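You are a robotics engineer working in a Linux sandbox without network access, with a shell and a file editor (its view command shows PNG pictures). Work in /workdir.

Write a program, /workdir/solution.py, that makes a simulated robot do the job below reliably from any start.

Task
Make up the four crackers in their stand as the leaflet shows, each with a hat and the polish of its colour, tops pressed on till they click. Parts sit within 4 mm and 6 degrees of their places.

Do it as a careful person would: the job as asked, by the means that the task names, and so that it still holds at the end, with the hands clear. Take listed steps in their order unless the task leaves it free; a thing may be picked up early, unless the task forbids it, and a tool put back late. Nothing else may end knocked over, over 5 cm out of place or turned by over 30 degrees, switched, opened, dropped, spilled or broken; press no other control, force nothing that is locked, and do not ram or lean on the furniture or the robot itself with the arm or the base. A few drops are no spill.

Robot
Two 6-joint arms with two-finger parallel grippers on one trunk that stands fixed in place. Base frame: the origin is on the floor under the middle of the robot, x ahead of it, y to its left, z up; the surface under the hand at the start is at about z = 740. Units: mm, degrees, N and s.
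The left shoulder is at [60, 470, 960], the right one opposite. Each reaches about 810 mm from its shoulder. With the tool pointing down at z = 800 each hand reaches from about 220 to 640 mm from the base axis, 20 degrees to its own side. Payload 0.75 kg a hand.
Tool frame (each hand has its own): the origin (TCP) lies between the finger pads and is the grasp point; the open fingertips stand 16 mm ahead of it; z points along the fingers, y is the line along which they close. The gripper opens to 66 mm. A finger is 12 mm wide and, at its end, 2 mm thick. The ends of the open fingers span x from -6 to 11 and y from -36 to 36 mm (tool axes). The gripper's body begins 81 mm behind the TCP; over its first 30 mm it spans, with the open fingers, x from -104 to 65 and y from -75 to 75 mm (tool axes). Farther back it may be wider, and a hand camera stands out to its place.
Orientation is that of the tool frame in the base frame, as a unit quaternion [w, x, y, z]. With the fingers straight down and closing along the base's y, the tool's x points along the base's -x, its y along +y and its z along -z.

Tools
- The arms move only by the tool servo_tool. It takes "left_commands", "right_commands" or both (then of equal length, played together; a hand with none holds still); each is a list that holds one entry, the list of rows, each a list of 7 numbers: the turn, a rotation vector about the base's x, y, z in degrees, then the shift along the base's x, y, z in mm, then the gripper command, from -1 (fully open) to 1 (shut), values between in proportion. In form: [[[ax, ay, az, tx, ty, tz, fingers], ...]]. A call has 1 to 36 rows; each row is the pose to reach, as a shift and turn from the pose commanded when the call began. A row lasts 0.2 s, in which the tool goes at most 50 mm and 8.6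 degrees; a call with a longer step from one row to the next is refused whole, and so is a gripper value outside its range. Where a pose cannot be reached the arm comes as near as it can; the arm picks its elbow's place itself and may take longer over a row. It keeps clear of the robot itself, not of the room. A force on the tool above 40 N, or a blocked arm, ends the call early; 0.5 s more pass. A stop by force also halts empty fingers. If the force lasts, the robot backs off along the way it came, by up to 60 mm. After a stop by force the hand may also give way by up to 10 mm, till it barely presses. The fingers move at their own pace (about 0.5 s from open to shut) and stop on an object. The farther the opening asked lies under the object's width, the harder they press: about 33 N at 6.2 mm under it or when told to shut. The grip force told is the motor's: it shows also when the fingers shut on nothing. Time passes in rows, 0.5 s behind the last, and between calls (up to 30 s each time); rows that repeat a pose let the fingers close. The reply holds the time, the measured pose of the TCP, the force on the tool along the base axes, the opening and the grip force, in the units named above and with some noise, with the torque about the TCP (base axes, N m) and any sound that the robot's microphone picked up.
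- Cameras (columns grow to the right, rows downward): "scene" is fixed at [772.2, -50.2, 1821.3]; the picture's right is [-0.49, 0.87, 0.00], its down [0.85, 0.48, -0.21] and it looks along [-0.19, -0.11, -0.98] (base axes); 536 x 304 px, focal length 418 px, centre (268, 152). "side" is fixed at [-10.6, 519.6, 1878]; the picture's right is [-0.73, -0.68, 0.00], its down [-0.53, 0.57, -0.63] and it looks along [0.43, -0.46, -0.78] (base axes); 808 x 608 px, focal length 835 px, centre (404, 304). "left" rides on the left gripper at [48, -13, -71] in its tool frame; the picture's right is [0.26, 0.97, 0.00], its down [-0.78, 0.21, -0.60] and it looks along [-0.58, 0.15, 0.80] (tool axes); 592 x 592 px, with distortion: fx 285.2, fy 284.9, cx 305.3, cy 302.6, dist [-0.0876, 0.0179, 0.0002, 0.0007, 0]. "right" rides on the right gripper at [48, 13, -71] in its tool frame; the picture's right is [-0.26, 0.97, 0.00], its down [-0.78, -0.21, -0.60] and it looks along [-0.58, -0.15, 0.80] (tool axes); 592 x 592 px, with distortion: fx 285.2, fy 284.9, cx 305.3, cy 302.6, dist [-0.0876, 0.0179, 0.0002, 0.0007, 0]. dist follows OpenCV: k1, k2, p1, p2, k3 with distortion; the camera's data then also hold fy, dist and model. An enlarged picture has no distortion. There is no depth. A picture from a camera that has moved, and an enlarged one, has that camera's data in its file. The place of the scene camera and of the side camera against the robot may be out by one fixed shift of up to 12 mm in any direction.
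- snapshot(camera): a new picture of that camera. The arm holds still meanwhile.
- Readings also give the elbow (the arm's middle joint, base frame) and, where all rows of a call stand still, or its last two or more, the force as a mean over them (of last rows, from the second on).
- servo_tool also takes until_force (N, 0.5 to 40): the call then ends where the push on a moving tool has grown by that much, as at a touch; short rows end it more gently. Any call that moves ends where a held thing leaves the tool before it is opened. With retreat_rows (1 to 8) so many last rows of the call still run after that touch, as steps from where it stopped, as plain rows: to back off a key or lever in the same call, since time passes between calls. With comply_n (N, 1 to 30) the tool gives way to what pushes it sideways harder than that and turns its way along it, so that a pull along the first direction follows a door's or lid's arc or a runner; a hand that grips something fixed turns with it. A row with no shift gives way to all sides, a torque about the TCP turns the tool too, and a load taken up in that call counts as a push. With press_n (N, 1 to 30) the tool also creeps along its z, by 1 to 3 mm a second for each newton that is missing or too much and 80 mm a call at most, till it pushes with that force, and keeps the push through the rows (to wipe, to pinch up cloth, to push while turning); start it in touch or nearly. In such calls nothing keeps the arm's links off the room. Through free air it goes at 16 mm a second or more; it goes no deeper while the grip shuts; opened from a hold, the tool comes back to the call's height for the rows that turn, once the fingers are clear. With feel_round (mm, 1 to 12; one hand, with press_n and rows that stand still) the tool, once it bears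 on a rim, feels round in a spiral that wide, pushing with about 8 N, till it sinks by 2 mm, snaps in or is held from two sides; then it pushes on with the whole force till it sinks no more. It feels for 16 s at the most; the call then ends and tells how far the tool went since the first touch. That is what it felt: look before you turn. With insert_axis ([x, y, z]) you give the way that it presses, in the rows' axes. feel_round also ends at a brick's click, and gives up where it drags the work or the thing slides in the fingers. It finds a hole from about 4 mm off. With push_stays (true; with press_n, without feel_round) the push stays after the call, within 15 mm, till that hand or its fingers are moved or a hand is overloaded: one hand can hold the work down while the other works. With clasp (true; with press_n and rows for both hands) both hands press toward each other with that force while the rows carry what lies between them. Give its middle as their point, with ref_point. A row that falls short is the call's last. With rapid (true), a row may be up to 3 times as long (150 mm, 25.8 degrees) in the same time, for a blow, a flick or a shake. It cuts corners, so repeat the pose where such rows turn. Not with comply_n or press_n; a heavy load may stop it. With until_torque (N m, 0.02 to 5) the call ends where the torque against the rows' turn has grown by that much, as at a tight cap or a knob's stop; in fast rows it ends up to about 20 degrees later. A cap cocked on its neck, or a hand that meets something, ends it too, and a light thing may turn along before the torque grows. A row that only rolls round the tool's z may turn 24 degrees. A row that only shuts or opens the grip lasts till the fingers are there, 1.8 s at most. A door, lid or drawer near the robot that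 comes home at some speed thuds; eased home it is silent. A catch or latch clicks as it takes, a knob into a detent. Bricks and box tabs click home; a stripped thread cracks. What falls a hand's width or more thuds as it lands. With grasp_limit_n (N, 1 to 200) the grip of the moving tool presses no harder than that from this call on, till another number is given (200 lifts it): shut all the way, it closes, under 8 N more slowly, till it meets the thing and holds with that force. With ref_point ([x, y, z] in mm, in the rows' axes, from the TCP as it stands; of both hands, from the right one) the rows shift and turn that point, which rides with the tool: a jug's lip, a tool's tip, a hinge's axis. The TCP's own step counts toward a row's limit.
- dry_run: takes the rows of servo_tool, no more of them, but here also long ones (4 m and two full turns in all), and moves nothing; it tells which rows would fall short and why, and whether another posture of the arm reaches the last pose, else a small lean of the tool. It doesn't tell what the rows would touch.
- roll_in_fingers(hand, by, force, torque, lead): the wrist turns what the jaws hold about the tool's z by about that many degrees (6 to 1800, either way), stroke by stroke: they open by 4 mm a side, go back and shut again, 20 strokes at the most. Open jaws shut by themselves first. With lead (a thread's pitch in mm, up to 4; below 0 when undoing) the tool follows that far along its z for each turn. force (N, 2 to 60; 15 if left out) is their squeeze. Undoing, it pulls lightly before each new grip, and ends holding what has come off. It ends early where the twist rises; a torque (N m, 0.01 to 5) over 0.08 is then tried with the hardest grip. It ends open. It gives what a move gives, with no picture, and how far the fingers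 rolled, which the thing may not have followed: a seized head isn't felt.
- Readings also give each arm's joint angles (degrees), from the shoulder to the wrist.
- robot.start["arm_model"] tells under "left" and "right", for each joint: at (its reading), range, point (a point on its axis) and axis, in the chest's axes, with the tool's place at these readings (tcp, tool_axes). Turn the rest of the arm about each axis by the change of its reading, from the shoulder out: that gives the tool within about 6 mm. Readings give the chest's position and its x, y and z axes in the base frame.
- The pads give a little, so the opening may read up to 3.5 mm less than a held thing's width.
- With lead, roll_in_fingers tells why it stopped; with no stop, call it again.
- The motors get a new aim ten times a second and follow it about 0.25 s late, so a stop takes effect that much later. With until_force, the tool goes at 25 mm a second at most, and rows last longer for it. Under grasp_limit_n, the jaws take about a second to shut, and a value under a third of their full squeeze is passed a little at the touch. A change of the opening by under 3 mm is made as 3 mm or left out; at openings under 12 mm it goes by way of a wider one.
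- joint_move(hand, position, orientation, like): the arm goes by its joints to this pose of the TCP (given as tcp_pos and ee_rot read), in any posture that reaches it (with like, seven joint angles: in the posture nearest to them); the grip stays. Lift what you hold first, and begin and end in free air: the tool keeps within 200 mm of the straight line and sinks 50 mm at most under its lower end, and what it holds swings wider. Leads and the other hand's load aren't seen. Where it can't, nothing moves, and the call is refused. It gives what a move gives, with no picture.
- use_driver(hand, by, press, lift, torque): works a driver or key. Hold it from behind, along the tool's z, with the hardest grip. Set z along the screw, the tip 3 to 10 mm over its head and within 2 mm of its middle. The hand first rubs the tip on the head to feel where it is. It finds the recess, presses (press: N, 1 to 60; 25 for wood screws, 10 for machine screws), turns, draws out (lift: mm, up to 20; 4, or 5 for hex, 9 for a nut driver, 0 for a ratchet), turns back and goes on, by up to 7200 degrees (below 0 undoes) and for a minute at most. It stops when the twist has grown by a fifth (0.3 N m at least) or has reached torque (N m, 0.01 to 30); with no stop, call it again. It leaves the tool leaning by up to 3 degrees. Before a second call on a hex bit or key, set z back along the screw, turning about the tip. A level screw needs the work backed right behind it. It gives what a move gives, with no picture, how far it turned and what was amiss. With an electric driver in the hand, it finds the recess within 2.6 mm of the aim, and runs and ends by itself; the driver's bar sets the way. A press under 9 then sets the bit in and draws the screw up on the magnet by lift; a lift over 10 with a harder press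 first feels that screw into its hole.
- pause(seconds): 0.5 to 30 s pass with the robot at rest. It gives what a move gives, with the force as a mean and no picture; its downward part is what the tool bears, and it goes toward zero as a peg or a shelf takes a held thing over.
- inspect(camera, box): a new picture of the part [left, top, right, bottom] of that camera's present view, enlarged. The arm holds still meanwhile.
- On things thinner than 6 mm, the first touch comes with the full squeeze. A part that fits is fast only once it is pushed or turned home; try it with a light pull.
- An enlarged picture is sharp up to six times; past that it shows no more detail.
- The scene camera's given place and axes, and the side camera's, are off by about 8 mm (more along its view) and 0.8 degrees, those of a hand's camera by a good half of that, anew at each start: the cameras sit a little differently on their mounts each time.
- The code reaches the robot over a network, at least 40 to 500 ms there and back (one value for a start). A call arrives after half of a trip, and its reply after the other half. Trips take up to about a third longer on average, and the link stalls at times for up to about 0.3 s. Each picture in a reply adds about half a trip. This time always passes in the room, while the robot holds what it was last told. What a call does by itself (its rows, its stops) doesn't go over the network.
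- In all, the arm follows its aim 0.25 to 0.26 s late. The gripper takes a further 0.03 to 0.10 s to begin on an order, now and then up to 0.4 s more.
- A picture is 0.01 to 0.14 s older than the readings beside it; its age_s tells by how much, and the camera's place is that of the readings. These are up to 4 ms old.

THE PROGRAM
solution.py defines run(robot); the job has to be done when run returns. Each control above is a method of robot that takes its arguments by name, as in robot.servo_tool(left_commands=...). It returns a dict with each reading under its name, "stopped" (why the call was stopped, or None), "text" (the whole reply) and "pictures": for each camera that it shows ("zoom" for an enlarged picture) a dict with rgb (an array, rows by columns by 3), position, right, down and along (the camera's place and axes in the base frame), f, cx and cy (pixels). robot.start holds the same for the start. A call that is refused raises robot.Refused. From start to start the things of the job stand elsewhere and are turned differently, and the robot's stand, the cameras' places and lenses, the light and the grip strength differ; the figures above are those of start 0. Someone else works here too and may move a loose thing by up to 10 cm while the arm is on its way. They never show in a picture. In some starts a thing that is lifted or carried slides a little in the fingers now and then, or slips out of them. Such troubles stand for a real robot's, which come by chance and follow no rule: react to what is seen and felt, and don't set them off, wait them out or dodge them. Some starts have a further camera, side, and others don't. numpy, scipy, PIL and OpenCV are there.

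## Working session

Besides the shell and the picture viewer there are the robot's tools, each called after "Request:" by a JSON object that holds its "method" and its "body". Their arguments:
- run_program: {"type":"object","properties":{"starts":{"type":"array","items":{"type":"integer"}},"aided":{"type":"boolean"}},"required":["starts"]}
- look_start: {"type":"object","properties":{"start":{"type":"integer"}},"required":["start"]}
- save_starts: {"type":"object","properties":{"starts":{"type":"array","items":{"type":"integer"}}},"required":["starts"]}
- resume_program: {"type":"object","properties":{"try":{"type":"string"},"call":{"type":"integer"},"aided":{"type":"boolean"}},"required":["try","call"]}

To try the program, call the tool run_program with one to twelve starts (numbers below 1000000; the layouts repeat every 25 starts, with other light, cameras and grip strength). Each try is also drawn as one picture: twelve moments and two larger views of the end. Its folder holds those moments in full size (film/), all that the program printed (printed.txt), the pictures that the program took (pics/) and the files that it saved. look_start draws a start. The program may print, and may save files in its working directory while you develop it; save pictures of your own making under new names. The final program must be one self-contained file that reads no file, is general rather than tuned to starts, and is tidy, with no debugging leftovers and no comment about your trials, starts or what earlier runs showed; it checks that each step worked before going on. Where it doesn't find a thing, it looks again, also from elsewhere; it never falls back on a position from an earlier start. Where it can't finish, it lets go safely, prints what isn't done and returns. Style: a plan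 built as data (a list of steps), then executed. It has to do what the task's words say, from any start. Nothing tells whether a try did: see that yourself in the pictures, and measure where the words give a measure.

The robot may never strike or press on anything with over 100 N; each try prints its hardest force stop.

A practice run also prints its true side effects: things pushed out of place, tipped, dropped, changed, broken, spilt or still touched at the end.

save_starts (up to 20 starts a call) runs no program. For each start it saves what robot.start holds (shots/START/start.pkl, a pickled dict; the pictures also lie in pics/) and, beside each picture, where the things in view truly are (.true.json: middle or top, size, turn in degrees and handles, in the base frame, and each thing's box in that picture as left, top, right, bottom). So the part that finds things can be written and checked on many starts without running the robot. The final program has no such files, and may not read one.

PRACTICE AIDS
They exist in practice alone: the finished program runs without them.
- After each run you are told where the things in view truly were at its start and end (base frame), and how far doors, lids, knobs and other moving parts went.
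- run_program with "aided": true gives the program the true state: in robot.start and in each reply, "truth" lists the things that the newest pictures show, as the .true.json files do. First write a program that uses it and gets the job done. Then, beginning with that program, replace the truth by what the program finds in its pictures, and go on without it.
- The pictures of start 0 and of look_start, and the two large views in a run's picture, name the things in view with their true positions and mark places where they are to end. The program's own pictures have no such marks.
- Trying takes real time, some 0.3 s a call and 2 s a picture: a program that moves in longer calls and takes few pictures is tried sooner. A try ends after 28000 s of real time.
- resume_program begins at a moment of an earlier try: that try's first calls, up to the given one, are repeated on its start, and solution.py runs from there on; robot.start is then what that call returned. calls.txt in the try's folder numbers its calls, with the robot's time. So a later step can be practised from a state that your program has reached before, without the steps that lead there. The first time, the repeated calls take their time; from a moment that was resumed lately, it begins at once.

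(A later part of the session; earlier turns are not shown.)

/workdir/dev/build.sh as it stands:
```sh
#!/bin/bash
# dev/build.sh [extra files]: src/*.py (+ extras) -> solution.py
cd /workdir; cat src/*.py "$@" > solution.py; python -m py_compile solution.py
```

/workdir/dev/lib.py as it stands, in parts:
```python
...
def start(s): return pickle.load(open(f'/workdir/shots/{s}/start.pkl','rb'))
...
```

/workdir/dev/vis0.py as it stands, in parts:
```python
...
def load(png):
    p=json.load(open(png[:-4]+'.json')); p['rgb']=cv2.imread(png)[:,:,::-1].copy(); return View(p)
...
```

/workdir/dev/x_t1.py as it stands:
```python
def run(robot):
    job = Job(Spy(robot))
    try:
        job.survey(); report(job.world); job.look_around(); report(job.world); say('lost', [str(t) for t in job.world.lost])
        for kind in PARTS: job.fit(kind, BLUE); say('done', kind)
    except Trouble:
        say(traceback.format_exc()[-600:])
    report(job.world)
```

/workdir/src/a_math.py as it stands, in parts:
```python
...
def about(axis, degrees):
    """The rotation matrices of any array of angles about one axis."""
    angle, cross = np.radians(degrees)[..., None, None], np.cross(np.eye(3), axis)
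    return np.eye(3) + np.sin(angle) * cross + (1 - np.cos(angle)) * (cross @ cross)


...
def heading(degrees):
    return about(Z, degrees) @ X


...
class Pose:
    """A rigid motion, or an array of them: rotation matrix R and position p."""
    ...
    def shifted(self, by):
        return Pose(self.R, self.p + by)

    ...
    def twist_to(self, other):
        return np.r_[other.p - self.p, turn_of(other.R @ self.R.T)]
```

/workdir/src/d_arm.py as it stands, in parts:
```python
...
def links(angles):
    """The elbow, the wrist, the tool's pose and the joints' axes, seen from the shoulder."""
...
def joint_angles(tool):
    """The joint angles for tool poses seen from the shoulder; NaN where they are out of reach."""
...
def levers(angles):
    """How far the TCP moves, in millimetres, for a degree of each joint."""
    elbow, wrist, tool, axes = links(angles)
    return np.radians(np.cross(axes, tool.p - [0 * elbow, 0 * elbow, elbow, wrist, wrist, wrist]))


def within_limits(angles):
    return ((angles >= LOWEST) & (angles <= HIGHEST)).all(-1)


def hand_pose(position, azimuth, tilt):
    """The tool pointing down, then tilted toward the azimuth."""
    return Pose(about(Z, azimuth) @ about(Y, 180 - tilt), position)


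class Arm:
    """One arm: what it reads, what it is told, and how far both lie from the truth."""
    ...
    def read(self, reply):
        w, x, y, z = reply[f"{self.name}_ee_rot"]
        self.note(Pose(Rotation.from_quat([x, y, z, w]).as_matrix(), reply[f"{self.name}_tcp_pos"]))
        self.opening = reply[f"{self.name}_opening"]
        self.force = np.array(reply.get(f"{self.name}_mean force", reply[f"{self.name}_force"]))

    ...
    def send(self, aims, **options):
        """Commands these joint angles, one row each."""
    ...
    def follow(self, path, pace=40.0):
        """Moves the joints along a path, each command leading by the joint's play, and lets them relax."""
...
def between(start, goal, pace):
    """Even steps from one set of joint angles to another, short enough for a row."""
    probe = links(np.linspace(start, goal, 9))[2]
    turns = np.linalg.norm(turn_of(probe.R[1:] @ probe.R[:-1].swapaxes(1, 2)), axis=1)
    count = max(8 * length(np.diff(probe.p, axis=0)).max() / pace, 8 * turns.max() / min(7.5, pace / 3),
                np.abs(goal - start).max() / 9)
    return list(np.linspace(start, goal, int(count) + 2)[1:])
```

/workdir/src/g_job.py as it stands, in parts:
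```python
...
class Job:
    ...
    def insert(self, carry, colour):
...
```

Request:
{"method": "run_program", "body": {"starts": [0,3]}}

```text
start 0: the program ran to its end; ended at 199 s after 100 calls; force stops 0; side effects: none; picture: runs/016_start0/film.png
truly, at the start (base frame, mm): cracker stand middle [653.0, -80.0, 757.0], turned 91.0 degrees; red cracker base middle [499.0, -271.0, 791.0], turned 93.0 degrees; rolled paper hat middle [541.0, -13.0, 764.0], turned -7.0 degrees; red nail polish middle [535.0, 175.0, 773.0], turned -16.0 degrees; green cracker base middle [639.0, 174.0, 791.0], turned -54.0 degrees; rolled paper hat middle [479.0, -17.0, 764.0], turned 17.0 degrees; green nail polish middle [612.0, -420.0, 773.0], turned 81.0 degrees; gold cracker base middle [708.0, -387.0, 791.0], turned 33.0 degrees; rolled paper hat middle [402.0, -360.0, 764.0], turned -85.0 degrees; gold nail polish middle [621.0, -377.0, 773.0], turned 167.0 degrees; blue cracker base middle [367.0, -11.0, 791.0], turned 173.0 degrees; rolled paper hat middle [483.0, -484.0, 764.0], turned -157.0 degrees; blue nail polish middle [635.0, -312.0, 773.0], turned -41.0 degrees; red cracker top middle [570.0, 271.0, 764.0], turned -19.0 degrees; green cracker top middle [407.0, -180.0, 764.0], turned -121.0 degrees; gold cracker top middle [416.0, 157.0, 764.0], turned 124.0 degrees
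truly, at the end (base frame, mm): cracker stand middle [653.0, -80.0, 757.0], turned 91.0 degrees; red cracker base middle [499.0, -271.0, 791.0], turned 93.0 degrees; rolled paper hat middle [541.0, -13.0, 764.0], turned -7.0 degrees; red nail polish middle [535.0, 175.0, 773.0], turned -16.0 degrees; green cracker base middle [639.0, 174.0, 791.0], turned -54.0 degrees; rolled paper hat middle [479.0, -17.0, 764.0], turned 17.0 degrees; green nail polish middle [612.0, -420.0, 773.0], turned 81.0 degrees; gold cracker base middle [708.0, -387.0, 791.0], turned 33.0 degrees; rolled paper hat middle [402.0, -360.0, 764.0], turned -85.0 degrees; gold nail polish middle [621.0, -377.0, 773.0], turned 167.0 degrees; blue cracker base middle [367.0, -11.0, 791.0], turned 173.0 degrees; rolled paper hat middle [483.0, -484.0, 764.0], turned -157.0 degrees; blue nail polish middle [635.0, -312.0, 773.0], turned -41.0 degrees; red cracker top middle [570.0, 271.0, 764.0], turned -19.0 degrees; green cracker top middle [407.0, -180.0, 764.0], turned -121.0 degrees; gold cracker top middle [416.0, 157.0, 764.0], turned 124.0 degrees

start 3: the program ran to its end; ended at 173 s after 100 calls; force stops 0; side effects: none; picture: runs/016_start3/film.png
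truly, at the start (base frame, mm): cracker stand middle [609.0, -86.0, 757.0], turned -109.0 degrees; red cracker base middle [445.0, -194.0, 791.0], turned -13.0 degrees; rolled paper hat middle [677.0, 139.0, 764.0], turned 165.0 degrees; red nail polish middle [352.0, -27.0, 773.0], turned -67.0 degrees; green cracker base middle [453.0, 324.0, 791.0], turned 125.0 degrees; rolled paper hat middle [427.0, 99.0, 764.0], turned 1.0 degrees; green nail polish middle [616.0, -286.0, 773.0], turned 1.0 degrees; gold cracker base middle [334.0, -247.0, 791.0], turned 149.0 degrees; rolled paper hat middle [272.0, -357.0, 764.0], turned -39.0 degrees; gold nail polish middle [448.0, -118.0, 773.0], turned -77.0 degrees; blue cracker base middle [258.0, -15.0, 791.0], turned -27.0 degrees; rolled paper hat middle [676.0, -315.0, 764.0], turned 75.0 degrees; blue nail polish middle [515.0, -296.0, 773.0], turned -76.0 degrees; red cracker top middle [589.0, 232.0, 764.0], turned -177.0 degrees; green cracker top middle [403.0, -497.0, 764.0], turned 159.0 degrees; gold cracker top middle [407.0, 7.0, 764.0], turned -91.0 degrees
truly, at the end (base frame, mm): cracker stand middle [609.0, -86.0, 757.0], turned -109.0 degrees; red cracker base middle [445.0, -194.0, 791.0], turned -13.0 degrees; rolled paper hat middle [677.0, 139.0, 764.0], turned 165.0 degrees; red nail polish middle [352.0, -27.0, 773.0], turned -67.0 degrees; green cracker base middle [453.0, 324.0, 791.0], turned 125.0 degrees; rolled paper hat middle [427.0, 99.0, 764.0], turned 1.0 degrees; green nail polish middle [616.0, -286.0, 773.0], turned 1.0 degrees; gold cracker base middle [334.0, -247.0, 791.0], turned 149.0 degrees; rolled paper hat middle [272.0, -357.0, 764.0], turned -39.0 degrees;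 gold nail polish middle [448.0, -118.0, 773.0], turned -77.0 degrees; blue cracker base middle [258.0, -15.0, 791.0], turned -27.0 degrees; rolled paper hat middle [676.0, -315.0, 764.0], turned 75.0 degrees; blue nail polish middle [515.0, -296.0, 773.0], turned -76.0 degrees; red cracker top middle [589.0, 232.0, 764.0], turned -177.0 degrees; green cracker top middle [403.0, -497.0, 764.0], turned 159.0 degrees; gold cracker top middle [407.0, 7.0, 764.0], turned -91.0 degrees
```

```bash
cd /workdir; cat > /tmp/t.py <<'E'
exec(open('/workdir/dev/lib.py').read())
for s in (0,3):
  L=pickle.load(open(f'/workdir/runs/016_start{s}/log.pkl','rb'))
  for arm in ('left','right'):
    for ci in range(3):
        R=[l for l in L if l[0]==arm and l[1]==ci]; e=np.array([l[5]-l[4] for l in R]); lp=e[:9]
        half=((lp[:-2]+lp[2:])/2-lp[1:-1])/2*np.where(np.arange(1,8)%2,1,-1)[:,None]*[1,1,-1,1,1,1]
        print(s,arm[0],ci,'play',half.mean(0),'sd',half.std(0)[1:3],'creep',(e[11]-e[8])[[1,2,4]],'centre',(e[12]-e[11]+(R[12][4]-R[11][4]))[[1,2,4]],(e[14]-e[12])[[1,2,4]], 'dt %.0f'%(R[11][3]-R[8][3]))
L=pickle.load(open(f'/workdir/runs/016_start0/log.pkl','rb'))
for l in [l for l in L if l[0]=='left' and l[1]==2]: print(l[2],l[4][[1,2,4]],(l[5]-l[4]),l[6])
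E
python /tmp/t.py
```

```text
0 l 0 play [0.1  1.21 0.58 0.32 0.22 0.05] sd [0.1  0.23] creep [-0.21  0.27 -0.18] centre [ 0.58 -1.34  1.5 ] [ 0.23 -0.36  0.17] dt 6
0 l 1 play [0.09 1.34 0.49 0.25 0.25 0.07] sd [0.09 0.21] creep [-0.21  0.14  0.02] centre [ 0.26 -1.67  1.73] [ 0.04 -0.03 -0.08] dt 6
0 l 2 play [ 0.12  1.76  1.    0.76  0.43 -0.49] sd [0.27 0.52] creep [-0.27  0.33 -0.31] centre [ 0.14 -0.22  0.85] [0.   0.01 0.01] dt 6
0 r 0 play [0.09 1.1  0.47 0.21 0.34 0.04] sd [0.08 0.09] creep [-0.16  0.07 -0.05] centre [ 0.53 -0.86  0.94] [ 0.16 -0.26  0.25] dt 6
0 r 1 play [0.1  1.38 0.72 0.21 0.4  0.15] sd [0.16 0.32] creep [-0.14  0.02  0.02] centre [-0.06 -0.07  0.63] [ 0.05 -0.06  0.02] dt 6
0 r 2 play [ 0.04  1.34  0.43  0.46  0.31 -0.21] sd [0.24 0.42] creep [-0.22  0.19 -0.13] centre [ 0.37 -1.87  1.45] [ 0.08 -0.16  0.04] dt 6
3 l 0 play [ 0.08  1.14  0.65  0.36  0.41 -0.1 ] sd [0.04 0.11] creep [-0.35  0.49 -0.26] centre [ 0.72 -1.81  1.84] [ 0.29 -0.38  0.27] dt 5
3 l 1 play [ 0.07  1.37  0.58  0.44  0.3  -0.05] sd [0.28 0.52] creep [-0.14 -0.01  0.13] centre [-0.12 -0.47  1.13] [ 0.05 -0.42  0.24] dt 5
3 l 2 play [ 0.07  1.56  0.71  0.66  0.36 -0.35] sd [0.14 0.19] creep [-0.17  0.09  0.01] centre [-0.13 -0.72  1.27] [ 0.09 -0.53  0.5 ] dt 5
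3 r 0 play [0.09 1.15 0.56 0.21 0.26 0.07] sd [0.1  0.16] creep [-0.26  0.35 -0.12] centre [ 0.24 -1.03  1.31] [ 0.17 -0.33  0.14] dt 5
3 r 1 play [0.1  1.59 0.99 0.19 0.49 0.23] sd [0.16 0.3 ] creep [-0.25  0.33 -0.21] centre [ 0.05 -0.79  1.36] [ 0.12 -0.24  0.16] dt 5
3 r 2 play [ 0.04  1.56  0.69  0.33  0.42 -0.17] sd [0.36 0.66] creep [-0.11 -0.03  0.07] centre [ 0.03 -0.58  1.09] [-0.02 -0.11  0.03] dt 5
loop [49.4  38.39 27.19] [ 0.17  1.86 -0.43  0.45  0.25 -0.4 ] [ 9.8 -1.9  0.3]
loop [54.6  33.99 31.19] [ 0.03 -1.31  0.78 -0.71 -0.32  0.6 ] [-5.8  1.1  0.2]
loop [49.4  38.39 27.19] [ 0.2   1.64  0.17  0.57 -0.37 -0.03] [ 9.5 -1.1  1. ]
loop [54.6  33.99 31.19] [-0.12 -1.2   1.06 -0.58 -0.78  0.15] [-7.1  1.3 -0.8]
loop [49.4  38.39 27.19] [ 0.05  2.46 -1.6   1.17  0.67 -1.04] [11.  -0.8 -0.4]
loop [54.6  33.99 31.19] [-0.26 -1.61  1.47 -0.21 -0.69  0.16] [-3.8  0.1  0.2]
loop [49.4  38.39 27.19] [ 0.08  3.06 -2.6   1.47  1.23 -1.32] [ 8.7 -0.8 -0.1]
loop [54.6  33.99 31.19] [-0.05 -0.45 -0.77 -0.49  0.63 -0.16] [-9.8  0.7 -1. ]
loop [49.4  38.39 27.19] [ 0.19  2.24 -1.37  1.29  0.71 -1.14] [ 8.2 -1.1  0.2]
still [49.4  38.39 27.19] [ 0.2   2.27 -1.45  0.7   0.65 -0.86] [ 9.42 -0.91  0.23]
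still [49.4  38.39 27.19] [ 0.19  2.1  -1.13  0.45  0.37 -0.59] [ 8.42 -1.17 -0.1 ]
still [49.4  38.39 27.19] [ 0.19  1.97 -1.04  0.48  0.4  -0.62] [ 7.63 -0.93  0.03]
centre [52.   36.19 29.19] [ 0.01 -0.49  0.94 -0.91 -0.75  0.91] [-1.   0.   0.5]
still2 [52.   36.19 29.19] [ 0.04 -0.51  0.99 -0.97 -0.75  0.99] [-0.62 -0.36  0.04]
still2 [52.   36.19 29.19] [ 0.06 -0.48  0.95 -1.   -0.74  1.02] [-0.52 -0.21  0.15]
```

```bash
cd /workdir; cat > dev/x_hys.py <<'E'


import pickle
def run(robot):
    log=[]
    arms=[Arm(robot,'left',1),Arm(robot,'right',-1)]
    for a in arms: a.follow([a.parked])
    a=arms[1]
    def note(tag,r): log.append((a.name,0,tag,r['clock'],a.aim.copy(),a.angles.copy(),a.force.copy(),r['right_joint angles']))
    def jm(tag,q):
        P=links(q)[2].shifted(a.shoulder); x,y,z,w=Rotation.from_matrix(P.R).as_quat()
        r=robot.joint_move(hand='right',position=[float(v) for v in P.p],orientation=[float(w),float(x),float(y),float(z)],like=[float(v) for v in (-q[0],q[1],0,q[2],-q[3],q[4],-q[5])]); a.read(r); a.aim=q.copy(); note(tag,r); return r
    q=np.array([0,52,35,25,30,-25.]); a.follow([q]); d=np.array([1,2.6,-2.2,2,2,2.])
    print(a.angles,a.send([a.aim])['right_joint angles'])
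    for k in range(16): r=jm('jm',q+d*(1 if k%2 else -1))
    print(r['text'])
    jm('jmc',q)
    for k in range(14): jm('jmr',q+[0,.25*(k+1),0,0,0,0])
    for k in range(20): jm('jmr',q+[0,.25*(13-k),0,0,0,0])
    for k in range(20):
        goal=q+d*(1 if k%2 else -1); note('servo',a.send(between(a.aim,goal,25)+[goal]))
    for k in range(14):
        goal=q+d*(1 if k%2 else -1); note('slow',a.send(between(a.aim,goal,25)+[goal],until_force=39))
    pickle.dump(log,open('log.pkl','wb'))
E
dev/build.sh dev/x_hys.py
```

```text
(no output)
```

Request:
{"method": "run_program", "body": {"starts": [3]}}

```text
start 3: the program ran to its end; ended at 138 s after 89 calls; force stops 0; side effects: none; picture: runs/017_start3/film.png
truly, at the start (base frame, mm): cracker stand middle [609.0, -86.0, 757.0], turned -109.0 degrees; red cracker base middle [445.0, -194.0, 791.0], turned -13.0 degrees; rolled paper hat middle [677.0, 139.0, 764.0], turned 165.0 degrees; red nail polish middle [352.0, -27.0, 773.0], turned -67.0 degrees; green cracker base middle [453.0, 324.0, 791.0], turned 125.0 degrees; rolled paper hat middle [427.0, 99.0, 764.0], turned 1.0 degrees; green nail polish middle [616.0, -286.0, 773.0], turned 1.0 degrees; gold cracker base middle [334.0, -247.0, 791.0], turned 149.0 degrees; rolled paper hat middle [272.0, -357.0, 764.0], turned -39.0 degrees; gold nail polish middle [448.0, -118.0, 773.0], turned -77.0 degrees; blue cracker base middle [258.0, -15.0, 791.0], turned -27.0 degrees; rolled paper hat middle [676.0, -315.0, 764.0], turned 75.0 degrees; blue nail polish middle [515.0, -296.0, 773.0], turned -76.0 degrees; red cracker top middle [589.0, 232.0, 764.0], turned -177.0 degrees; green cracker top middle [403.0, -497.0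, 764.0], turned 159.0 degrees; gold cracker top middle [407.0, 7.0, 764.0], turned -91.0 degrees
truly, at the end (base frame, mm): cracker stand middle [609.0, -86.0, 757.0], turned -109.0 degrees; red cracker base middle [445.0, -194.0, 791.0], turned -13.0 degrees; rolled paper hat middle [677.0, 139.0, 764.0], turned 165.0 degrees; red nail polish middle [352.0, -27.0, 773.0], turned -67.0 degrees; green cracker base middle [453.0, 324.0, 791.0], turned 125.0 degrees; rolled paper hat middle [427.0, 99.0, 764.0], turned 1.0 degrees; green nail polish middle [616.0, -286.0, 773.0], turned 1.0 degrees; gold cracker base middle [334.0, -247.0, 791.0], turned 149.0 degrees; rolled paper hat middle [272.0, -357.0, 764.0], turned -39.0 degrees; gold nail polish middle [448.0, -118.0, 773.0], turned -77.0 degrees; blue cracker base middle [258.0, -15.0, 791.0], turned -27.0 degrees; rolled paper hat middle [676.0, -315.0, 764.0], turned 75.0 degrees; blue nail polish middle [515.0, -296.0, 773.0], turned -76.0 degrees; red cracker top middle [589.0, 232.0, 764.0], turned -177.0 degrees; green cracker top middle [403.0, -497.0, 764.0], turned 159.0 degrees; gold cracker top middle [407.0, 7.0, 764.0], turned -91.0 degrees
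[-1.54645828e-02  5.33600169e+01  3.54010571e+01  2.48234807e+01
  3.00160543e+01 -2.46043395e+01] [0.0, 53.5, 0.0, 35.1, 24.4, 30.2, -24.1]
clock: 33.0
left_tcp_pos: [218.1, 657.3, 1149.1]
left_ee_rot: [0.317, -0.393, 0.852, 0.137]
left_force: [0.3, 0.3, -0.7]
left_moment: [-0.02, 0.03, 0.04]
left_opening: 66.0
left_finger_force: 0.0
left_joint angles: [-51.7, -45.3, 0.0, 118.3, 2.5, 66.7, -2.4]
left_elbow: [-45.8, 336.0, 1213.1]
right_tcp_pos: [810.7, -410.3, 999.2]
right_ee_rot: [0.511, -0.069, 0.851, 0.104]
right_force: [-8.8, 0.8, -1.3]
right_moment: [-0.03, -0.08, -0.05]
right_opening: 66.0
right_finger_force: 0.0
right_joint angles: [1.0, 55.1, 0.0, 33.4, 25.9, 32.2, -22.5]
right_elbow: [340.0, -465.0, 1083.1]
chest position: [-0.0, 0.1, 960.0]
chest axes: [[1.0, 0.0, 0.0], [0.0, 1.0, 0.0], [0.0, 0.0, 1.0]]
```

```bash
cd /workdir; cat > /tmp/t.py <<'E'
exec(open('/workdir/dev/lib.py').read())
L=pickle.load(open(sorted(glob.glob('/workdir/runs/*_start3/log.pkl'))[-1],'rb')); t=0
for l in L:
    print(l[2],'%.1f'%(l[3]-t),l[4][[1]],(l[5]-l[4]),(links(l[5])[2].p-links(l[4])[2].p).round(1),l[6][[0]]); t=l[3]
E
python /tmp/t.py
```

```text
jm 17.8 [49.4] [ 0.09  3.51 -0.25  0.14  0.56  0.32] [  3.7   2.1 -45.4] [10.7]
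jm 1.0 [54.6] [-0.04  0.62  0.5  -0.91  0.11  0.45] [ -0.3  -1.8 -13.3] [-9.2]
jm 1.0 [49.4] [ 0.12  3.37 -0.22  0.02  0.39  0.38] [  3.8   2.1 -43.3] [10.7]
jm 1.0 [54.6] [-0.03  0.26  1.24 -0.55 -0.2  -0.04] [ -1.1  -1.6 -13.5] [-10.]
jm 1.0 [49.4] [ 0.16  3.32 -0.19 -0.06  0.39  0.47] [  3.7   2.5 -43. ] [11.]
jm 1.0 [54.6] [-0.16  0.62  0.42 -0.37  0.5  -0.1 ] [ -0.8  -2.  -13.3] [-9.5]
jm 1.0 [49.4] [ 0.13  3.32 -0.1   0.03  0.19  0.45] [  3.9   2.  -43.2] [10.1]
jm 1.0 [54.6] [-0.07  0.58  0.56 -0.49  0.16  0.19] [ -0.5  -1.5 -13.1] [-9.8]
jm 1.0 [49.4] [ 0.04  3.35 -0.23  0.47  0.6   0.08] [  3.5   1.9 -43.4] [10.4]
jm 1.0 [54.6] [-0.07  0.05  1.68 -0.13 -0.63 -0.5 ] [ -1.1  -2.  -13. ] [-9.3]
jm 1.0 [49.4] [ 0.08  3.43 -0.42  0.16  0.74  0.25] [  3.6   2.2 -43.4] [10.9]
jm 1.1 [54.6] [ 0.    0.41  0.98 -0.98 -0.27  0.23] [ -0.5  -1.9 -13.5] [-9.9]
jm 1.0 [49.4] [ 0.04  3.21  0.2   0.99  0.14 -0.55] [  3.5   2.2 -43.4] [11.4]
jm 1.0 [54.6] [ 0.02  0.24  1.23 -0.88 -0.44  0.13] [ -0.7  -1.8 -12.8] [-10.2]
jm 1.0 [49.4] [0.13 3.2  0.19 0.12 0.16 0.09] [  3.4   2.  -43.8] [11.5]
jm 1.1 [54.6] [ 0.01  0.43  0.77 -1.07  0.07  0.44] [ -0.8  -1.5 -13. ] [-8.8]
jmc 1.0 [52.] [0.1  3.04 0.03 0.17 0.34 0.02] [  2.   2. -41.] [10.]
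jmr 0.9 [52.25] [ 0.1   2.78  0.42 -0.05 -0.18 -0.06] [  2.    1.  -39.5] [9.8]
jmr 0.9 [52.5] [ 0.03  2.43  0.64  0.34  0.06 -0.57] [  0.9   1.  -37.2] [-1.7]
jmr 0.9 [52.75] [ 0.03  2.14  0.64  0.3   0.11 -0.52] [  0.6   1.  -33.4] [-0.2]
jmr 0.9 [53.] [ 0.02  1.94  0.59 -0.09 -0.11  0.04] [  0.8  -0.1 -30. ] [7.]
jmr 1.0 [53.25] [ 0.03  1.66  0.64 -0.37 -0.17  0.07] [  0.5  -0.4 -26.8] [-1.8]
jmr 0.9 [53.5] [ 0.05  1.41  0.56 -0.31  0.07  0.27] [  0.    0.2 -23.6] [1.7]
jmr 0.9 [53.75] [ 0.03  1.11  0.83 -0.07  0.09  0.08] [ -0.7   0.4 -21.8] [-7.2]
jmr 0.9 [54.] [ 0.    1.    0.41  0.06  0.42 -0.02] [ -0.7   0.6 -17.7] [-2.6]
jmr 0.9 [54.25] [ 0.01  0.63  0.67  0.39 -0.08 -0.54] [ -0.5   0.6 -13.3] [-3.]
jmr 0.8 [54.5] [ 0.01  0.55  0.33  0.1   0.39 -0.31] [ -0.9   0.7 -10.9] [-3.4]
jmr 1.0 [54.75] [-0.01  0.2   0.73  0.83 -0.39 -1.08] [-0.4  0.6 -7. ] [1.4]
jmr 0.8 [55.] [ 0.02  0.37  0.58 -0.27 -0.33  0.17] [-0.2 -0.6 -9. ] [-2.7]
jmr 0.9 [55.25] [-0.02  0.67  0.32 -0.38  0.21  0.49] [ -0.6  -0.6 -12.3] [-8.1]
jmr 1.0 [55.5] [-0.01  0.3   0.7   0.13 -0.41 -0.05] [-0.4 -0.5 -8.5] [2.7]
jmr 0.9 [55.25] [ 0.    0.67  0.46 -0.31  0.07  0.41] [ -0.6  -0.4 -13.1] [-8.6]
jmr 0.9 [55.] [ 0.03  0.91  0.51 -0.4   0.12  0.5 ] [ -0.7  -0.1 -16.8] [-0.3]
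jmr 0.9 [54.75] [ 0.02  1.16  0.52 -0.37  0.11  0.46] [ -0.6  -0.2 -20.1] [-6.1]
jmr 0.9 [54.5] [ 0.07  1.33  0.68 -0.69 -0.14  0.63] [ -0.3  -0.4 -23.2] [0.8]
jmr 0.9 [54.25] [ 0.04  1.67  0.39 -0.82  0.22  0.69] [ -0.2  -0.5 -26.4] [-7.7]
jmr 0.9 [54.] [ 0.06  1.87  0.29 -0.96  0.36  0.85] [ -0.1  -0.3 -28.6] [-1.1]
jmr 0.9 [53.75] [ 0.02  2.13  0.27 -0.55  0.4   0.43] [  0.1  -0.2 -31.7] [2.1]
jmr 0.9 [53.5] [ 0.04  2.23  0.66  0.03 -0.12 -0.09] [  0.5   0.4 -34.4] [6.2]
jmr 0.9 [53.25] [ 0.05  2.48  0.62 -0.18 -0.03  0.21] [  0.6   0.3 -37.7] [3.5]
jmr 0.9 [53.] [ 0.    2.73  0.57  0.06  0.1  -0.21] [  0.8   0.2 -40.8] [6.1]
jmr 0.9 [52.75] [ 0.02  3.04  0.37 -0.58  0.57  0.37] [  0.6   0.  -44.9] [-1.5]
jmr 0.9 [52.5] [ 0.03  3.13  0.5  -0.11  0.24 -0.01] [  1.1   0.5 -46. ] [4.7]
jmr 0.9 [52.25] [ 0.01  3.49  0.07 -0.37  0.63  0.28] [  1.5   0.3 -48.5] [-1.8]
jmr 0.9 [52.] [-0.02  3.72 -0.05 -0.03  0.7  -0.05] [  1.9   0.6 -50.3] [2.3]
jmr 1.0 [51.75] [ 0.02  3.62 -0.11 -0.41  0.93  0.47] [  1.8   0.8 -49.4] [1.]
jmr 0.8 [51.5] [ 0.05  3.24  0.08 -0.79  0.34  0.57] [  2.5  -0.2 -44.7] [8.8]
jmr 0.9 [51.25] [ 0.07  3.43  0.31 -0.51  0.22  0.36] [  2.6   0.3 -48.4] [1.9]
jmr 1.0 [51.] [ 0.01  3.5   0.11 -0.13  0.41  0.18] [  2.9   0.4 -48. ] [5.7]
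jmr 0.9 [50.75] [ 0.03  3.35  0.15 -0.23  0.44  0.16] [  2.9   0.5 -46.6] [6.1]
jmr 0.8 [50.5] [ 0.01  3.16  0.3   0.19  0.41 -0.24] [  2.8   0.9 -44.8] [11.8]
servo 1.1 [49.4] [-0.01  3.22  0.04 -0.23  0.53  0.16] [  3.1   0.1 -44.1] [9.6]
servo 1.7 [54.6] [-0.07  0.93 -0.11 -0.36  0.55  0.02] [  0.   -0.8 -13.1] [-5.5]
servo 1.4 [49.4] [ 0.05  3.37 -0.3   0.34  0.68 -0.21] [  3.5   2.  -43.3] [10.]
servo 1.6 [54.6] [-0.18  0.11  1.17 -0.28  0.27 -0.15] [ -1.8  -2.4 -12. ] [-9.6]
servo 1.5 [49.4] [ 0.12  2.88  1.01  0.08 -0.09 -0.01] [  2.3   1.6 -45.7] [5.4]
servo 1.5 [54.6] [-0.21  0.26  0.91 -0.01  0.27 -0.33] [ -1.3  -2.4 -11.6] [-9.2]
servo 1.4 [49.4] [-0.07  3.19  0.16  0.42  0.37 -0.09] [  3.2   0.2 -43.8] [8.5]
servo 1.6 [54.6] [-0.22  0.48  0.8   0.01  0.17 -0.53] [ -0.8  -2.6 -13.4] [-9.8]
servo 1.5 [49.4] [ 0.12  2.82  0.7   0.   -0.01  0.36] [  2.6   1.5 -42.6] [10.7]
servo 1.5 [54.6] [ 0.02  0.09  1.73 -0.16 -0.87 -0.22] [ -0.8  -1.2 -13.2] [-7.4]
servo 1.5 [49.4] [-0.01  3.07  0.16  0.51  0.6  -0.4 ] [  2.7   1.3 -42.9] [10.6]
servo 1.5 [54.6] [ 0.01  0.84 -0.24 -1.25  0.6   0.79] [  0.   -1.1 -11.6] [-9.6]
servo 1.5 [49.4] [ 0.12  3.09  0.05 -0.25  0.36  0.4 ] [  3.2   1.6 -42. ] [10.2]
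servo 1.5 [54.6] [-0.3  -0.02  1.59 -0.15 -0.01 -0.35] [ -1.9  -4.2 -13. ] [-8.9]
servo 1.5 [49.4] [0.01 2.7  0.75 0.15 0.09 0.2 ] [  2.3   0.4 -41.7] [10.9]
servo 1.5 [54.6] [-0.23 -1.23  3.96  1.6  -1.57 -2.15] [ -3.7  -2.6 -11. ] [-2.1]
servo 1.5 [49.4] [ 0.11  2.56  1.13  0.37  0.19 -0.37] [  1.4   2.2 -43.2] [10.7]
servo 1.5 [54.6] [-0.02 -0.43  2.33  0.08 -0.51 -0.55] [ -2.7  -0.8 -12.2] [-7.6]
servo 1.5 [49.4] [ 0.19  3.59 -0.49 -0.8   0.47  0.72] [  4.2   1.8 -44.8] [11.2]
servo 1.5 [54.6] [-0.08  0.57  0.53 -0.28  0.41  0.15] [ -0.9  -1.  -13.2] [-10.5]
slow 3.1 [49.4] [ 0.04  2.65  0.82  0.36  0.24 -0.26] [  1.9   1.4 -42. ] [10.1]
slow 3.1 [54.6] [-0.17 -0.07  1.85 -0.13 -0.64 -0.2 ] [ -1.3  -3.3 -12.7] [-9.7]
slow 3.1 [49.4] [ 0.02  2.86  0.88  0.9   0.13 -0.67] [  2.2   1.8 -44.5] [11.3]
slow 3.1 [54.6] [-0.05  1.22 -0.37 -0.72  0.42  0.46] [  0.8  -1.3 -14.7] [-7.]
slow 3.1 [49.4] [ 0.09  3.2   0.53  0.13 -0.2   0.04] [  3.5   1.1 -45.6] [10.8]
slow 3.1 [54.6] [-0.06  0.13  1.48  0.01 -0.5  -0.38] [ -1.   -1.4 -12.6] [-1.5]
slow 3.1 [49.4] [ 0.18  3.07  0.78  0.8  -0.15 -0.96] [  2.9   3.4 -45.7] [11.2]
slow 3.1 [54.6] [ 0.01 -0.05  1.96 -0.03 -0.79 -0.7 ] [ -1.4  -1.  -13.4] [-10.1]
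slow 3.1 [49.4] [ 0.11  3.23 -0.11 -0.08  0.59  0.23] [  3.2   2.  -43.1] [11.1]
slow 3.1 [54.6] [-0.26  0.3   1.19  0.2  -0.09 -0.93] [ -1.   -3.2 -13.4] [-5.9]
slow 3.1 [49.4] [ 0.16  2.51  1.46  0.82 -0.28 -0.91] [  1.6   3.  -43.6] [7.1]
slow 3.1 [54.6] [-0.02  0.26  1.12 -0.4  -0.11  0.33] [ -1.1  -1.1 -12.7] [-4.3]
slow 3.1 [49.4] [ 0.06  3.22  0.17  0.54  0.16 -0.51] [  3.5   1.7 -43.7] [11.4]
slow 3.1 [54.6] [-0.12 -0.25  1.78  0.06 -0.36 -0.68] [ -1.9  -2.  -10.4] [-4.9]
```

```bash
cd /workdir
cat > dev/x_hys.py <<'E'


import pickle
def run(robot):
    log=[]; rng=np.random.default_rng(int(abs(robot.start['left_tcp_pos'][0])*10))
    arms=[Arm(robot,'left',1),Arm(robot,'right',-1)]
    for a in arms: a.follow([a.parked])
    for a in arms:
        sg=np.array([-a.side,1,1,-a.side,1,-a.side])
        def jm(tag,q):
            P=links(q)[2].shifted(a.shoulder); x,y,z,w=Rotation.from_matrix(P.R).as_quat()
            r=robot.joint_move(hand=a.name,position=[float(v) for v in P.p],orientation=[float(w),float(x),float(y),float(z)],like=[float(v) for v in np.insert(q*sg,2,0)]); a.read(r); a.aim=q.copy()
            log.append((a.name,n,tag,r['clock'],q.copy(),np.delete(r[a.name+'_joint angles'],2)*sg,a.reading.R,a.reading.p-a.shoulder))
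        n=0
        while n<7:
            rad=(300,400,480,560,620,680,720)[n]; az=rng.uniform(-5,5)+(10 if a.side>0 else -15)
            P=hand_pose(a.shoulder+rad*heading(az)+rng.uniform(10,40)*Z,az+rng.uniform(-35,35),rng.uniform(0,65))@Pose(about(Z,rng.uniform(-90,90)))
            q=joint_angles(P.shifted(-a.shoulder))
            if not within_limits(q): continue
            a.follow([q]); d=np.array([.7,2.6,2.,1.5,1.5,1.5])*rng.choice([-1,1],6)*[1,0,1,1,1,1]+[0,2.6,0,0,0,0]
            jm('a',q-d); jm('+',q+d); jm('-',q-d); jm('+',q+d); jm('+2',q+d*1.6); n+=1
        a.follow([np.array([q[0],10,70,0,60,0.]),a.parked])
    pickle.dump(log,open('log.pkl','wb'))
E
dev/build.sh dev/x_hys.py
```

```text
(no output)
```

Request:
{"method": "run_program", "body": {"starts": [0,3]}}

```text
start 0: the program ran to its end; ended at 163 s after 88 calls; force stops 0; side effects: none; picture: runs/018_start0/film.png
truly, at the start (base frame, mm): cracker stand middle [653.0, -80.0, 757.0], turned 91.0 degrees; red cracker base middle [499.0, -271.0, 791.0], turned 93.0 degrees; rolled paper hat middle [541.0, -13.0, 764.0], turned -7.0 degrees; red nail polish middle [535.0, 175.0, 773.0], turned -16.0 degrees; green cracker base middle [639.0, 174.0, 791.0], turned -54.0 degrees; rolled paper hat middle [479.0, -17.0, 764.0], turned 17.0 degrees; green nail polish middle [612.0, -420.0, 773.0], turned 81.0 degrees; gold cracker base middle [708.0, -387.0, 791.0], turned 33.0 degrees; rolled paper hat middle [402.0, -360.0, 764.0], turned -85.0 degrees; gold nail polish middle [621.0, -377.0, 773.0], turned 167.0 degrees; blue cracker base middle [367.0, -11.0, 791.0], turned 173.0 degrees; rolled paper hat middle [483.0, -484.0, 764.0], turned -157.0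 degrees; blue nail polish middle [635.0, -312.0, 773.0], turned -41.0 degrees; red cracker top middle [570.0, 271.0, 764.0], turned -19.0 degrees; green cracker top middle [407.0, -180.0, 764.0], turned -121.0 degrees; gold cracker top middle [416.0, 157.0, 764.0], turned 124.0 degrees
truly, at the end (base frame, mm): cracker stand middle [653.0, -80.0, 757.0], turned 91.0 degrees; red cracker base middle [499.0, -271.0, 791.0], turned 93.0 degrees; rolled paper hat middle [541.0, -13.0, 764.0], turned -7.0 degrees; red nail polish middle [535.0, 175.0, 773.0], turned -16.0 degrees; green cracker base middle [639.0, 174.0, 791.0], turned -54.0 degrees; rolled paper hat middle [479.0, -17.0, 764.0], turned 17.0 degrees; green nail polish middle [612.0, -420.0, 773.0], turned 81.0 degrees; gold cracker base middle [708.0, -387.0, 791.0], turned 33.0 degrees; rolled paper hat middle [402.0, -360.0, 764.0], turned -85.0 degrees; gold nail polish middle [621.0, -377.0, 773.0], turned 167.0 degrees; blue cracker base middle [367.0, -11.0, 791.0], turned 173.0 degrees; rolled paper hat middle [483.0, -484.0, 764.0], turned -157.0 degrees; blue nail polish middle [635.0, -312.0, 773.0], turned -41.0 degrees; red cracker top middle [570.0, 271.0, 764.0], turned -19.0 degrees; green cracker top middle [407.0, -180.0, 764.0], turned -121.0 degrees; gold cracker top middle [416.0, 157.0, 764.0], turned 124.0 degrees

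start 3: the program ran to its end; ended at 133 s after 88 calls; force stops 0; side effects: none; picture: runs/018_start3/film.png
truly, at the start (base frame, mm): cracker stand middle [609.0, -86.0, 757.0], turned -109.0 degrees; red cracker base middle [445.0, -194.0, 791.0], turned -13.0 degrees; rolled paper hat middle [677.0, 139.0, 764.0], turned 165.0 degrees; red nail polish middle [352.0, -27.0, 773.0], turned -67.0 degrees; green cracker base middle [453.0, 324.0, 791.0], turned 125.0 degrees; rolled paper hat middle [427.0, 99.0, 764.0], turned 1.0 degrees; green nail polish middle [616.0, -286.0, 773.0], turned 1.0 degrees; gold cracker base middle [334.0, -247.0, 791.0], turned 149.0 degrees; rolled paper hat middle [272.0, -357.0, 764.0], turned -39.0 degrees; gold nail polish middle [448.0, -118.0, 773.0], turned -77.0 degrees; blue cracker base middle [258.0, -15.0, 791.0], turned -27.0 degrees; rolled paper hat middle [676.0, -315.0, 764.0], turned 75.0 degrees; blue nail polish middle [515.0, -296.0, 773.0], turned -76.0 degrees; red cracker top middle [589.0, 232.0, 764.0], turned -177.0 degrees; green cracker top middle [403.0, -497.0, 764.0], turned 159.0 degrees; gold cracker top middle [407.0, 7.0, 764.0], turned -91.0 degrees
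truly, at the end (base frame, mm): cracker stand middle [609.0, -86.0, 757.0], turned -109.0 degrees; red cracker base middle [445.0, -194.0, 791.0], turned -13.0 degrees; rolled paper hat middle [677.0, 139.0, 764.0], turned 165.0 degrees; red nail polish middle [352.0, -27.0, 773.0], turned -67.0 degrees; green cracker base middle [453.0, 324.0, 791.0], turned 125.0 degrees; rolled paper hat middle [427.0, 99.0, 764.0], turned 1.0 degrees; green nail polish middle [616.0, -286.0, 773.0], turned 1.0 degrees; gold cracker base middle [334.0, -247.0, 791.0], turned 149.0 degrees; rolled paper hat middle [272.0, -357.0, 764.0], turned -39.0 degrees; gold nail polish middle [448.0, -118.0, 773.0], turned -77.0 degrees; blue cracker base middle [258.0, -15.0, 791.0], turned -27.0 degrees; rolled paper hat middle [676.0, -315.0, 764.0], turned 75.0 degrees; blue nail polish middle [515.0, -296.0, 773.0], turned -76.0 degrees; red cracker top middle [589.0, 232.0, 764.0], turned -177.0 degrees; green cracker top middle [403.0, -497.0, 764.0], turned 159.0 degrees; gold cracker top middle [407.0, 7.0, 764.0], turned -91.0 degrees
```

```bash
cd /workdir; cat > dev/sag.py <<'E'
exec(open('/workdir/dev/lib.py').read())
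rows=[]; D=[]; RES=[]
for s in (0,3):
  L=pickle.load(open(f'/workdir/runs/018_start{s}/log.pkl','rb'))
  for i in range(0,len(L),5):
    R=L[i:i+5]; e=np.array([l[5]-l[4] for l in R]); d=np.sign(R[1][4]-R[0][4]); q=(R[1][4]+R[2][4])/2
    plus=(e[1]+e[3])/2; bias=(plus+e[2])/2; play=(e[2]-plus)/2*d
    el,wr,tool,ax=links(q+bias); lev=levers(q+bias)[:,2]
    print(s,R[0][0][0],q[1:5].round(),'sag',bias[1:5],'play',play,'more',((e[4]-plus)*d)[1:3])
    D.append((s,R[0][0],q+bias,bias,play))
    for l in R: RES.append(links(l[5])[2].twist_to(Pose(l[6],l[7])))
pickle.dump(D,open('/workdir/dev/sag.pkl','wb')); print(np.mean(RES,0),np.std(RES,0))
E
python dev/sag.py
```

```text
0 l [-25. 131.  20.  51.] sag [ 0.63  0.35 -0.23  0.16] play [ 0.07  0.83  0.5  -0.02  0.33 -0.08] more [-0.01  0.1 ]
0 l [  2. 106.  -4.  59.] sag [ 1.02  0.35  0.23 -0.02] play [0.25 1.05 0.52 0.15 0.25 0.27] more [ 0.14 -0.05]
0 l [  1. 116. -44.  21.] sag [ 1.07  0.4  -0.4   0.12] play [0.2  1.05 0.53 0.08 0.3  0.13] more [0.04 0.15]
0 l [41. 42.  3. 91.] sag [ 1.46  0.51 -0.13 -0.07] play [0.2  1.4  0.25 0.1  0.5  0.35] more [ 0.24 -0.4 ]
0 l [ 41.  45. -16.  71.] sag [1.6  0.44 0.23 0.04] play [0.12 1.28 0.5  0.25 0.3  0.25] more [-0.31  0.6 ]
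0 l [ 45.  47. -22.  50.] sag [1.9  0.14 0.34 0.32] play [0.22 1.45 0.57 0.38 0.35 0.03] more [-0.06 -0.05]
0 l [46. 54. 38. 26.] sag [ 1.84  0.04 -0.21  0.35] play [ 0.17  1.35  0.4   0.45  0.2  -0.15] more [-0.06  0.2 ]
0 r [-13. 121.   0.  65.] sag [ 0.63  0.46  0.06 -0.01] play [0.22 0.83 0.48 0.12 0.33 0.08] more [0.09 0.05]
0 r [-14. 133. -64.  21.] sag [ 0.85  0.3  -0.16  0.25] play [0.25 0.88 0.5  0.45 0.25 0.47] more [0.09 0.1 ]
0 r [  6. 105.  -8.  36.] sag [1.12 0.34 0.11 0.21] play [ 0.1   1.02  0.42  0.48  0.28 -0.13] more [ 0.09 -0.05]
0 r [15. 95. 16. 26.] sag [ 1.32  0.32 -0.12  0.12] play [0.12 1.08 0.43 0.08 0.3  0.  ] more [0.09 0.05]
0 r [ 30.  78. -54.  39.] sag [1.51 0.33 0.28 0.09] play [0.1  1.18 0.48 0.25 0.42 0.05] more [0.19 0.35]
0 r [36. 72. 61. 20.] sag [ 1.64  0.19 -0.51  0.27] play [0.15 1.3  0.65 0.55 0.43 0.58] more [0.04 0.1 ]
0 r [ 47.  50. -16.  29.] sag [1.76 0.18 0.38 0.35] play [ 0.1   1.28  0.25 -0.    0.45  0.25] more [ 0.09 -0.2 ]
3 l [-16. 122.   9.  64.] sag [ 0.65  0.48 -0.07 -0.04] play [ 0.23  0.9   0.5   0.1   0.35 -0.08] more [0.24 0.3 ]
3 l [ -7. 118. -34.  45.] sag [ 0.94  0.31  0.33 -0.04] play [ 0.12  0.97  0.55  0.45  0.3  -0.03] more [-0.01  0.2 ]
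3 l [ 14.  89. -16.  61.] sag [1.25 0.32 0.3  0.09] play [0.12 1.25 0.27 0.22 0.03 0.12] more [ 0.24 -0.15]
3 l [23. 82. 30. 49.] sag [ 1.5   0.22 -0.31  0.28] play [0.2  1.28 0.55 0.28 0.18 0.25] more [-0.11 -0.2 ]
3 l [28. 77.  9. 33.] sag [ 1.52  0.41 -0.18  0.07] play [0.2  1.35 0.65 0.48 0.18 0.07] more [0.14 0.2 ]
3 l [50. 36.  8. 60.] sag [ 1.7   0.57 -0.    0.06] play [0.07 1.35 0.32 0.4  0.2  0.32] more [-0.16 -0.25]
3 l [50. 39. -0. 42.] sag [1.85 0.16 0.31 0.27] play [0.1  1.4  0.28 0.35 0.05 0.17] more [ 0.24 -0.45]
3 r [-23. 128.  11.  54.] sag [0.64 0.4  0.07 0.03] play [0.1  0.98 0.5  0.27 0.42 0.3 ] more [-0.01  0.1 ]
3 r [  4. 101.   1.  66.] sag [ 1.05  0.39 -0.08  0.04] play [0.17 1.12 0.58 0.22 0.3  0.28] more [0.09 0.05]
3 r [20. 77.  2. 77.] sag [ 1.19  0.59 -0.11 -0.27] play [0.2  1.25 0.62 0.3  0.32 0.35] more [0.44 0.65]
3 r [36. 49.  2. 85.] sag [ 1.45  0.55 -0.01 -0.12] play [0.2  1.23 0.6  0.1  0.35 0.25] more [ 0.19 -0.3 ]
3 r [28. 72. 21. 40.] sag [ 1.58  0.36 -0.18  0.08] play [0.02 1.35 0.7  0.48 0.42 0.55] more [ 0.04 -0.1 ]
3 r [ 45.  45. -28.  52.] sag [1.78 0.3  0.11 0.25] play [0.12 1.55 0.9  0.2  0.5  0.22] more [0.44 0.8 ]
3 r [45. 58. 26. 18.] sag [ 1.81  0.33 -0.09  0.16] play [0.1  1.42 0.4  0.22 0.08 0.08] more [ 0.09 -0.  ]
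[-0.08  0.02  0.21 -0.   -0.04 -0.  ] [0.23 0.31 0.37 0.07 0.07 0.07]
```

```bash
cd /workdir; cat > /tmp/t.py <<'E'
exec(open('/workdir/dev/lib.py').read())
L=pickle.load(open('/workdir/runs/017_start3/log.pkl','rb'))
for l in L[1:16:2]+L[17:42]:
    q=np.delete(l[7],2); print(l[2],l[4][[1]],q,(l[5]-q).round(1),links(np.array([0,55,35.5,25,30,-25.]))[2].twist_to(links(l[5])[2]) if l[2]=='jmr' else '')
E
python /tmp/t.py
```

```text
jm [54.6] [  1.   55.2  33.3  26.1  32.1 -22.6] [-0.  0.  0. -0.  0.  0.] 
jm [54.6] [  1.   55.   33.8  26.2  31.9 -22.9] [-0.  -0.1  0.2  0.2 -0.1 -0.1] 
jm [54.6] [  0.8  55.3  33.   26.5  32.7 -23.1] [ 0.  -0.1  0.2  0.1 -0.2 -0. ] 
jm [54.6] [  0.9  55.4  32.9  26.4  32.5 -22.8] [ 0.  -0.2  0.5  0.1 -0.3 -0. ] 
jm [54.6] [  0.9  54.8  34.1  26.8  31.6 -23.5] [ 0.  -0.1  0.4  0.1 -0.2 -0. ] 
jm [54.6] [  1.   55.2  33.5  26.   31.9 -22.8] [ 0.  -0.2  0.3  0.  -0.2  0. ] 
jm [54.6] [  1.   54.9  33.9  26.4  31.7 -23.1] [ 0.  -0.1  0.1 -0.3 -0.1  0.2] 
jm [54.6] [  1.   55.1  33.4  25.9  32.2 -22.5] [ 0.  -0.1  0.2  0.  -0.1 -0.1] 
jmr [52.25] [  0.1  55.1  35.3  25.   29.9 -25.2] [ 0.  -0.1  0.1 -0.  -0.1  0.1] [ 0.4   1.04  0.76 -0.1  -0.23  0.05]
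jmr [52.5] [  0.   55.1  35.4  25.1  30.3 -25.3] [ 0.  -0.2  0.2  0.2 -0.2 -0.3] [-0.4   1.04 -0.24 -0.15  0.01  0.32]
jmr [52.75] [  0.   55.1  35.3  25.1  30.3 -25.3] [ 0.  -0.2  0.3  0.2 -0.2 -0.2] [-0.5   1.04  0.26 -0.15  0.01  0.32]
jmr [53.] [  0.   55.   35.4  24.7  30.  -24.9] [ 0.  -0.1  0.2  0.2 -0.1 -0.1] [ 0.   -0.06  0.36 -0.06 -0.07 -0.04]
jmr [53.25] [  0.   55.   35.4  24.5  30.  -24.8] [ 0.  -0.1  0.2  0.1 -0.2 -0.1] [ 0.   -0.36  0.26 -0.31 -0.09 -0.06]
jmr [53.5] [  0.   55.   35.4  24.8  30.2 -24.9] [ 0.  -0.1  0.2 -0.1 -0.1  0.2] [-0.3   0.24  0.26 -0.08  0.09 -0.04]
jmr [53.75] [  0.   55.   35.5  24.9  30.3 -24.9] [ 0.  -0.1  0.3  0.  -0.2 -0. ] [-0.8   0.44 -1.24  0.    0.29  0.03]
jmr [54.] [  0.   55.   35.4  24.9  30.4 -24.9] [ 0.   0.   0.   0.2  0.  -0.1] [-0.6   0.64 -0.44  0.04  0.29  0.19]
jmr [54.25] [  0.   55.1  35.4  25.2  30.  -25.4] [ 0.  -0.2  0.3  0.2 -0.1 -0.1] [-0.2   0.64  0.66 -0.07 -0.14  0.22]
jmr [54.5] [  0.   55.1  35.3  25.   30.3 -25.3] [ 0.  -0.1  0.   0.1  0.1 -0. ] [-0.4   0.74 -0.24 -0.17  0.17  0.32]
jmr [54.75] [  0.   55.1  35.4  25.4  29.8 -25.7] [-0.  -0.1  0.3  0.4 -0.2 -0.4] [ 0.3   0.64  0.36 -0.1  -0.4   0.31]
jmr [55.] [  0.   55.5  35.4  24.6  29.9 -24.6] [ 0.  -0.1  0.2  0.1 -0.2 -0.2] [ 0.6  -0.56 -4.84 -0.13  0.19 -0.19]
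jmr [55.25] [  0.   55.9  35.3  24.5  30.2 -24.4] [-0.   0.   0.   0.1  0.  -0.1] [  0.3   -0.56 -11.44   0.04   1.03  -0.15]
jmr [55.5] [  0.   55.9  35.4  24.8  29.8 -24.8] [-0.  -0.1  0.3  0.3 -0.2 -0.2] [  0.7   -0.46 -10.94   0.08   0.62  -0.16]
jmr [55.25] [  0.   56.   35.4  24.5  30.1 -24.4] [ 0.  -0.1  0.1  0.2 -0.  -0.2] [  0.3   -0.36 -12.24   0.04   1.03  -0.15]
jmr [55.] [  0.   56.   35.4  24.5  30.2 -24.4] [ 0.  -0.1  0.1  0.1 -0.1 -0.1] [  0.1   -0.06 -12.64   0.03   1.13  -0.14]
jmr [54.75] [  0.   56.   35.3  24.4  30.2 -24.4] [ 0.  -0.1  0.2  0.2 -0.1 -0.1] [  0.1   -0.16 -12.74   0.03   1.13  -0.14]
jmr [54.5] [  0.   56.   35.3  24.3  30.2 -24.4] [ 0.1 -0.2  0.4  0.  -0.3  0. ] [  0.2   -0.36 -12.54  -0.15   1.02  -0.27]
jmr [54.25] [  0.   56.   35.2  24.1  30.4 -24.3] [ 0.  -0.1  0.2  0.1 -0.2 -0. ] [  0.1   -0.46 -12.44  -0.23   1.16  -0.17]
jmr [54.] [  0.   56.   35.   24.1  30.6 -24.3] [ 0.1 -0.1  0.3 -0.1 -0.2  0.2] [  0.    -0.26 -11.34  -0.23   1.16  -0.17]
jmr [53.75] [  0.   56.   35.   24.2  30.6 -24.3] [ 0.  -0.1  0.3  0.2 -0.2 -0.3] [  0.    -0.16 -11.14  -0.18   1.1   -0.01]
jmr [53.5] [  0.   56.   35.2  24.8  30.2 -24.9] [ 0.  -0.3  0.5  0.2 -0.3 -0.2] [  0.2    0.44 -10.54  -0.05   0.76   0.03]
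jmr [53.25] [  0.   56.   35.2  24.7  30.3 -24.7] [ 0.1 -0.3  0.4  0.1 -0.3 -0.1] [  0.1    0.34 -10.64  -0.     0.87  -0.06]
jmr [53.] [  0.   55.9  35.2  24.7  30.3 -24.8] [ 0.  -0.2  0.4  0.4 -0.2 -0.4] [  0.     0.24 -10.44  -0.12   0.85   0.14]
jmr [52.75] [  0.   55.9  35.1  24.2  30.7 -24.5] [ 0.  -0.1  0.3  0.2 -0.1 -0.1] [ -0.5    0.04 -11.24  -0.26   1.25   0.09]
```

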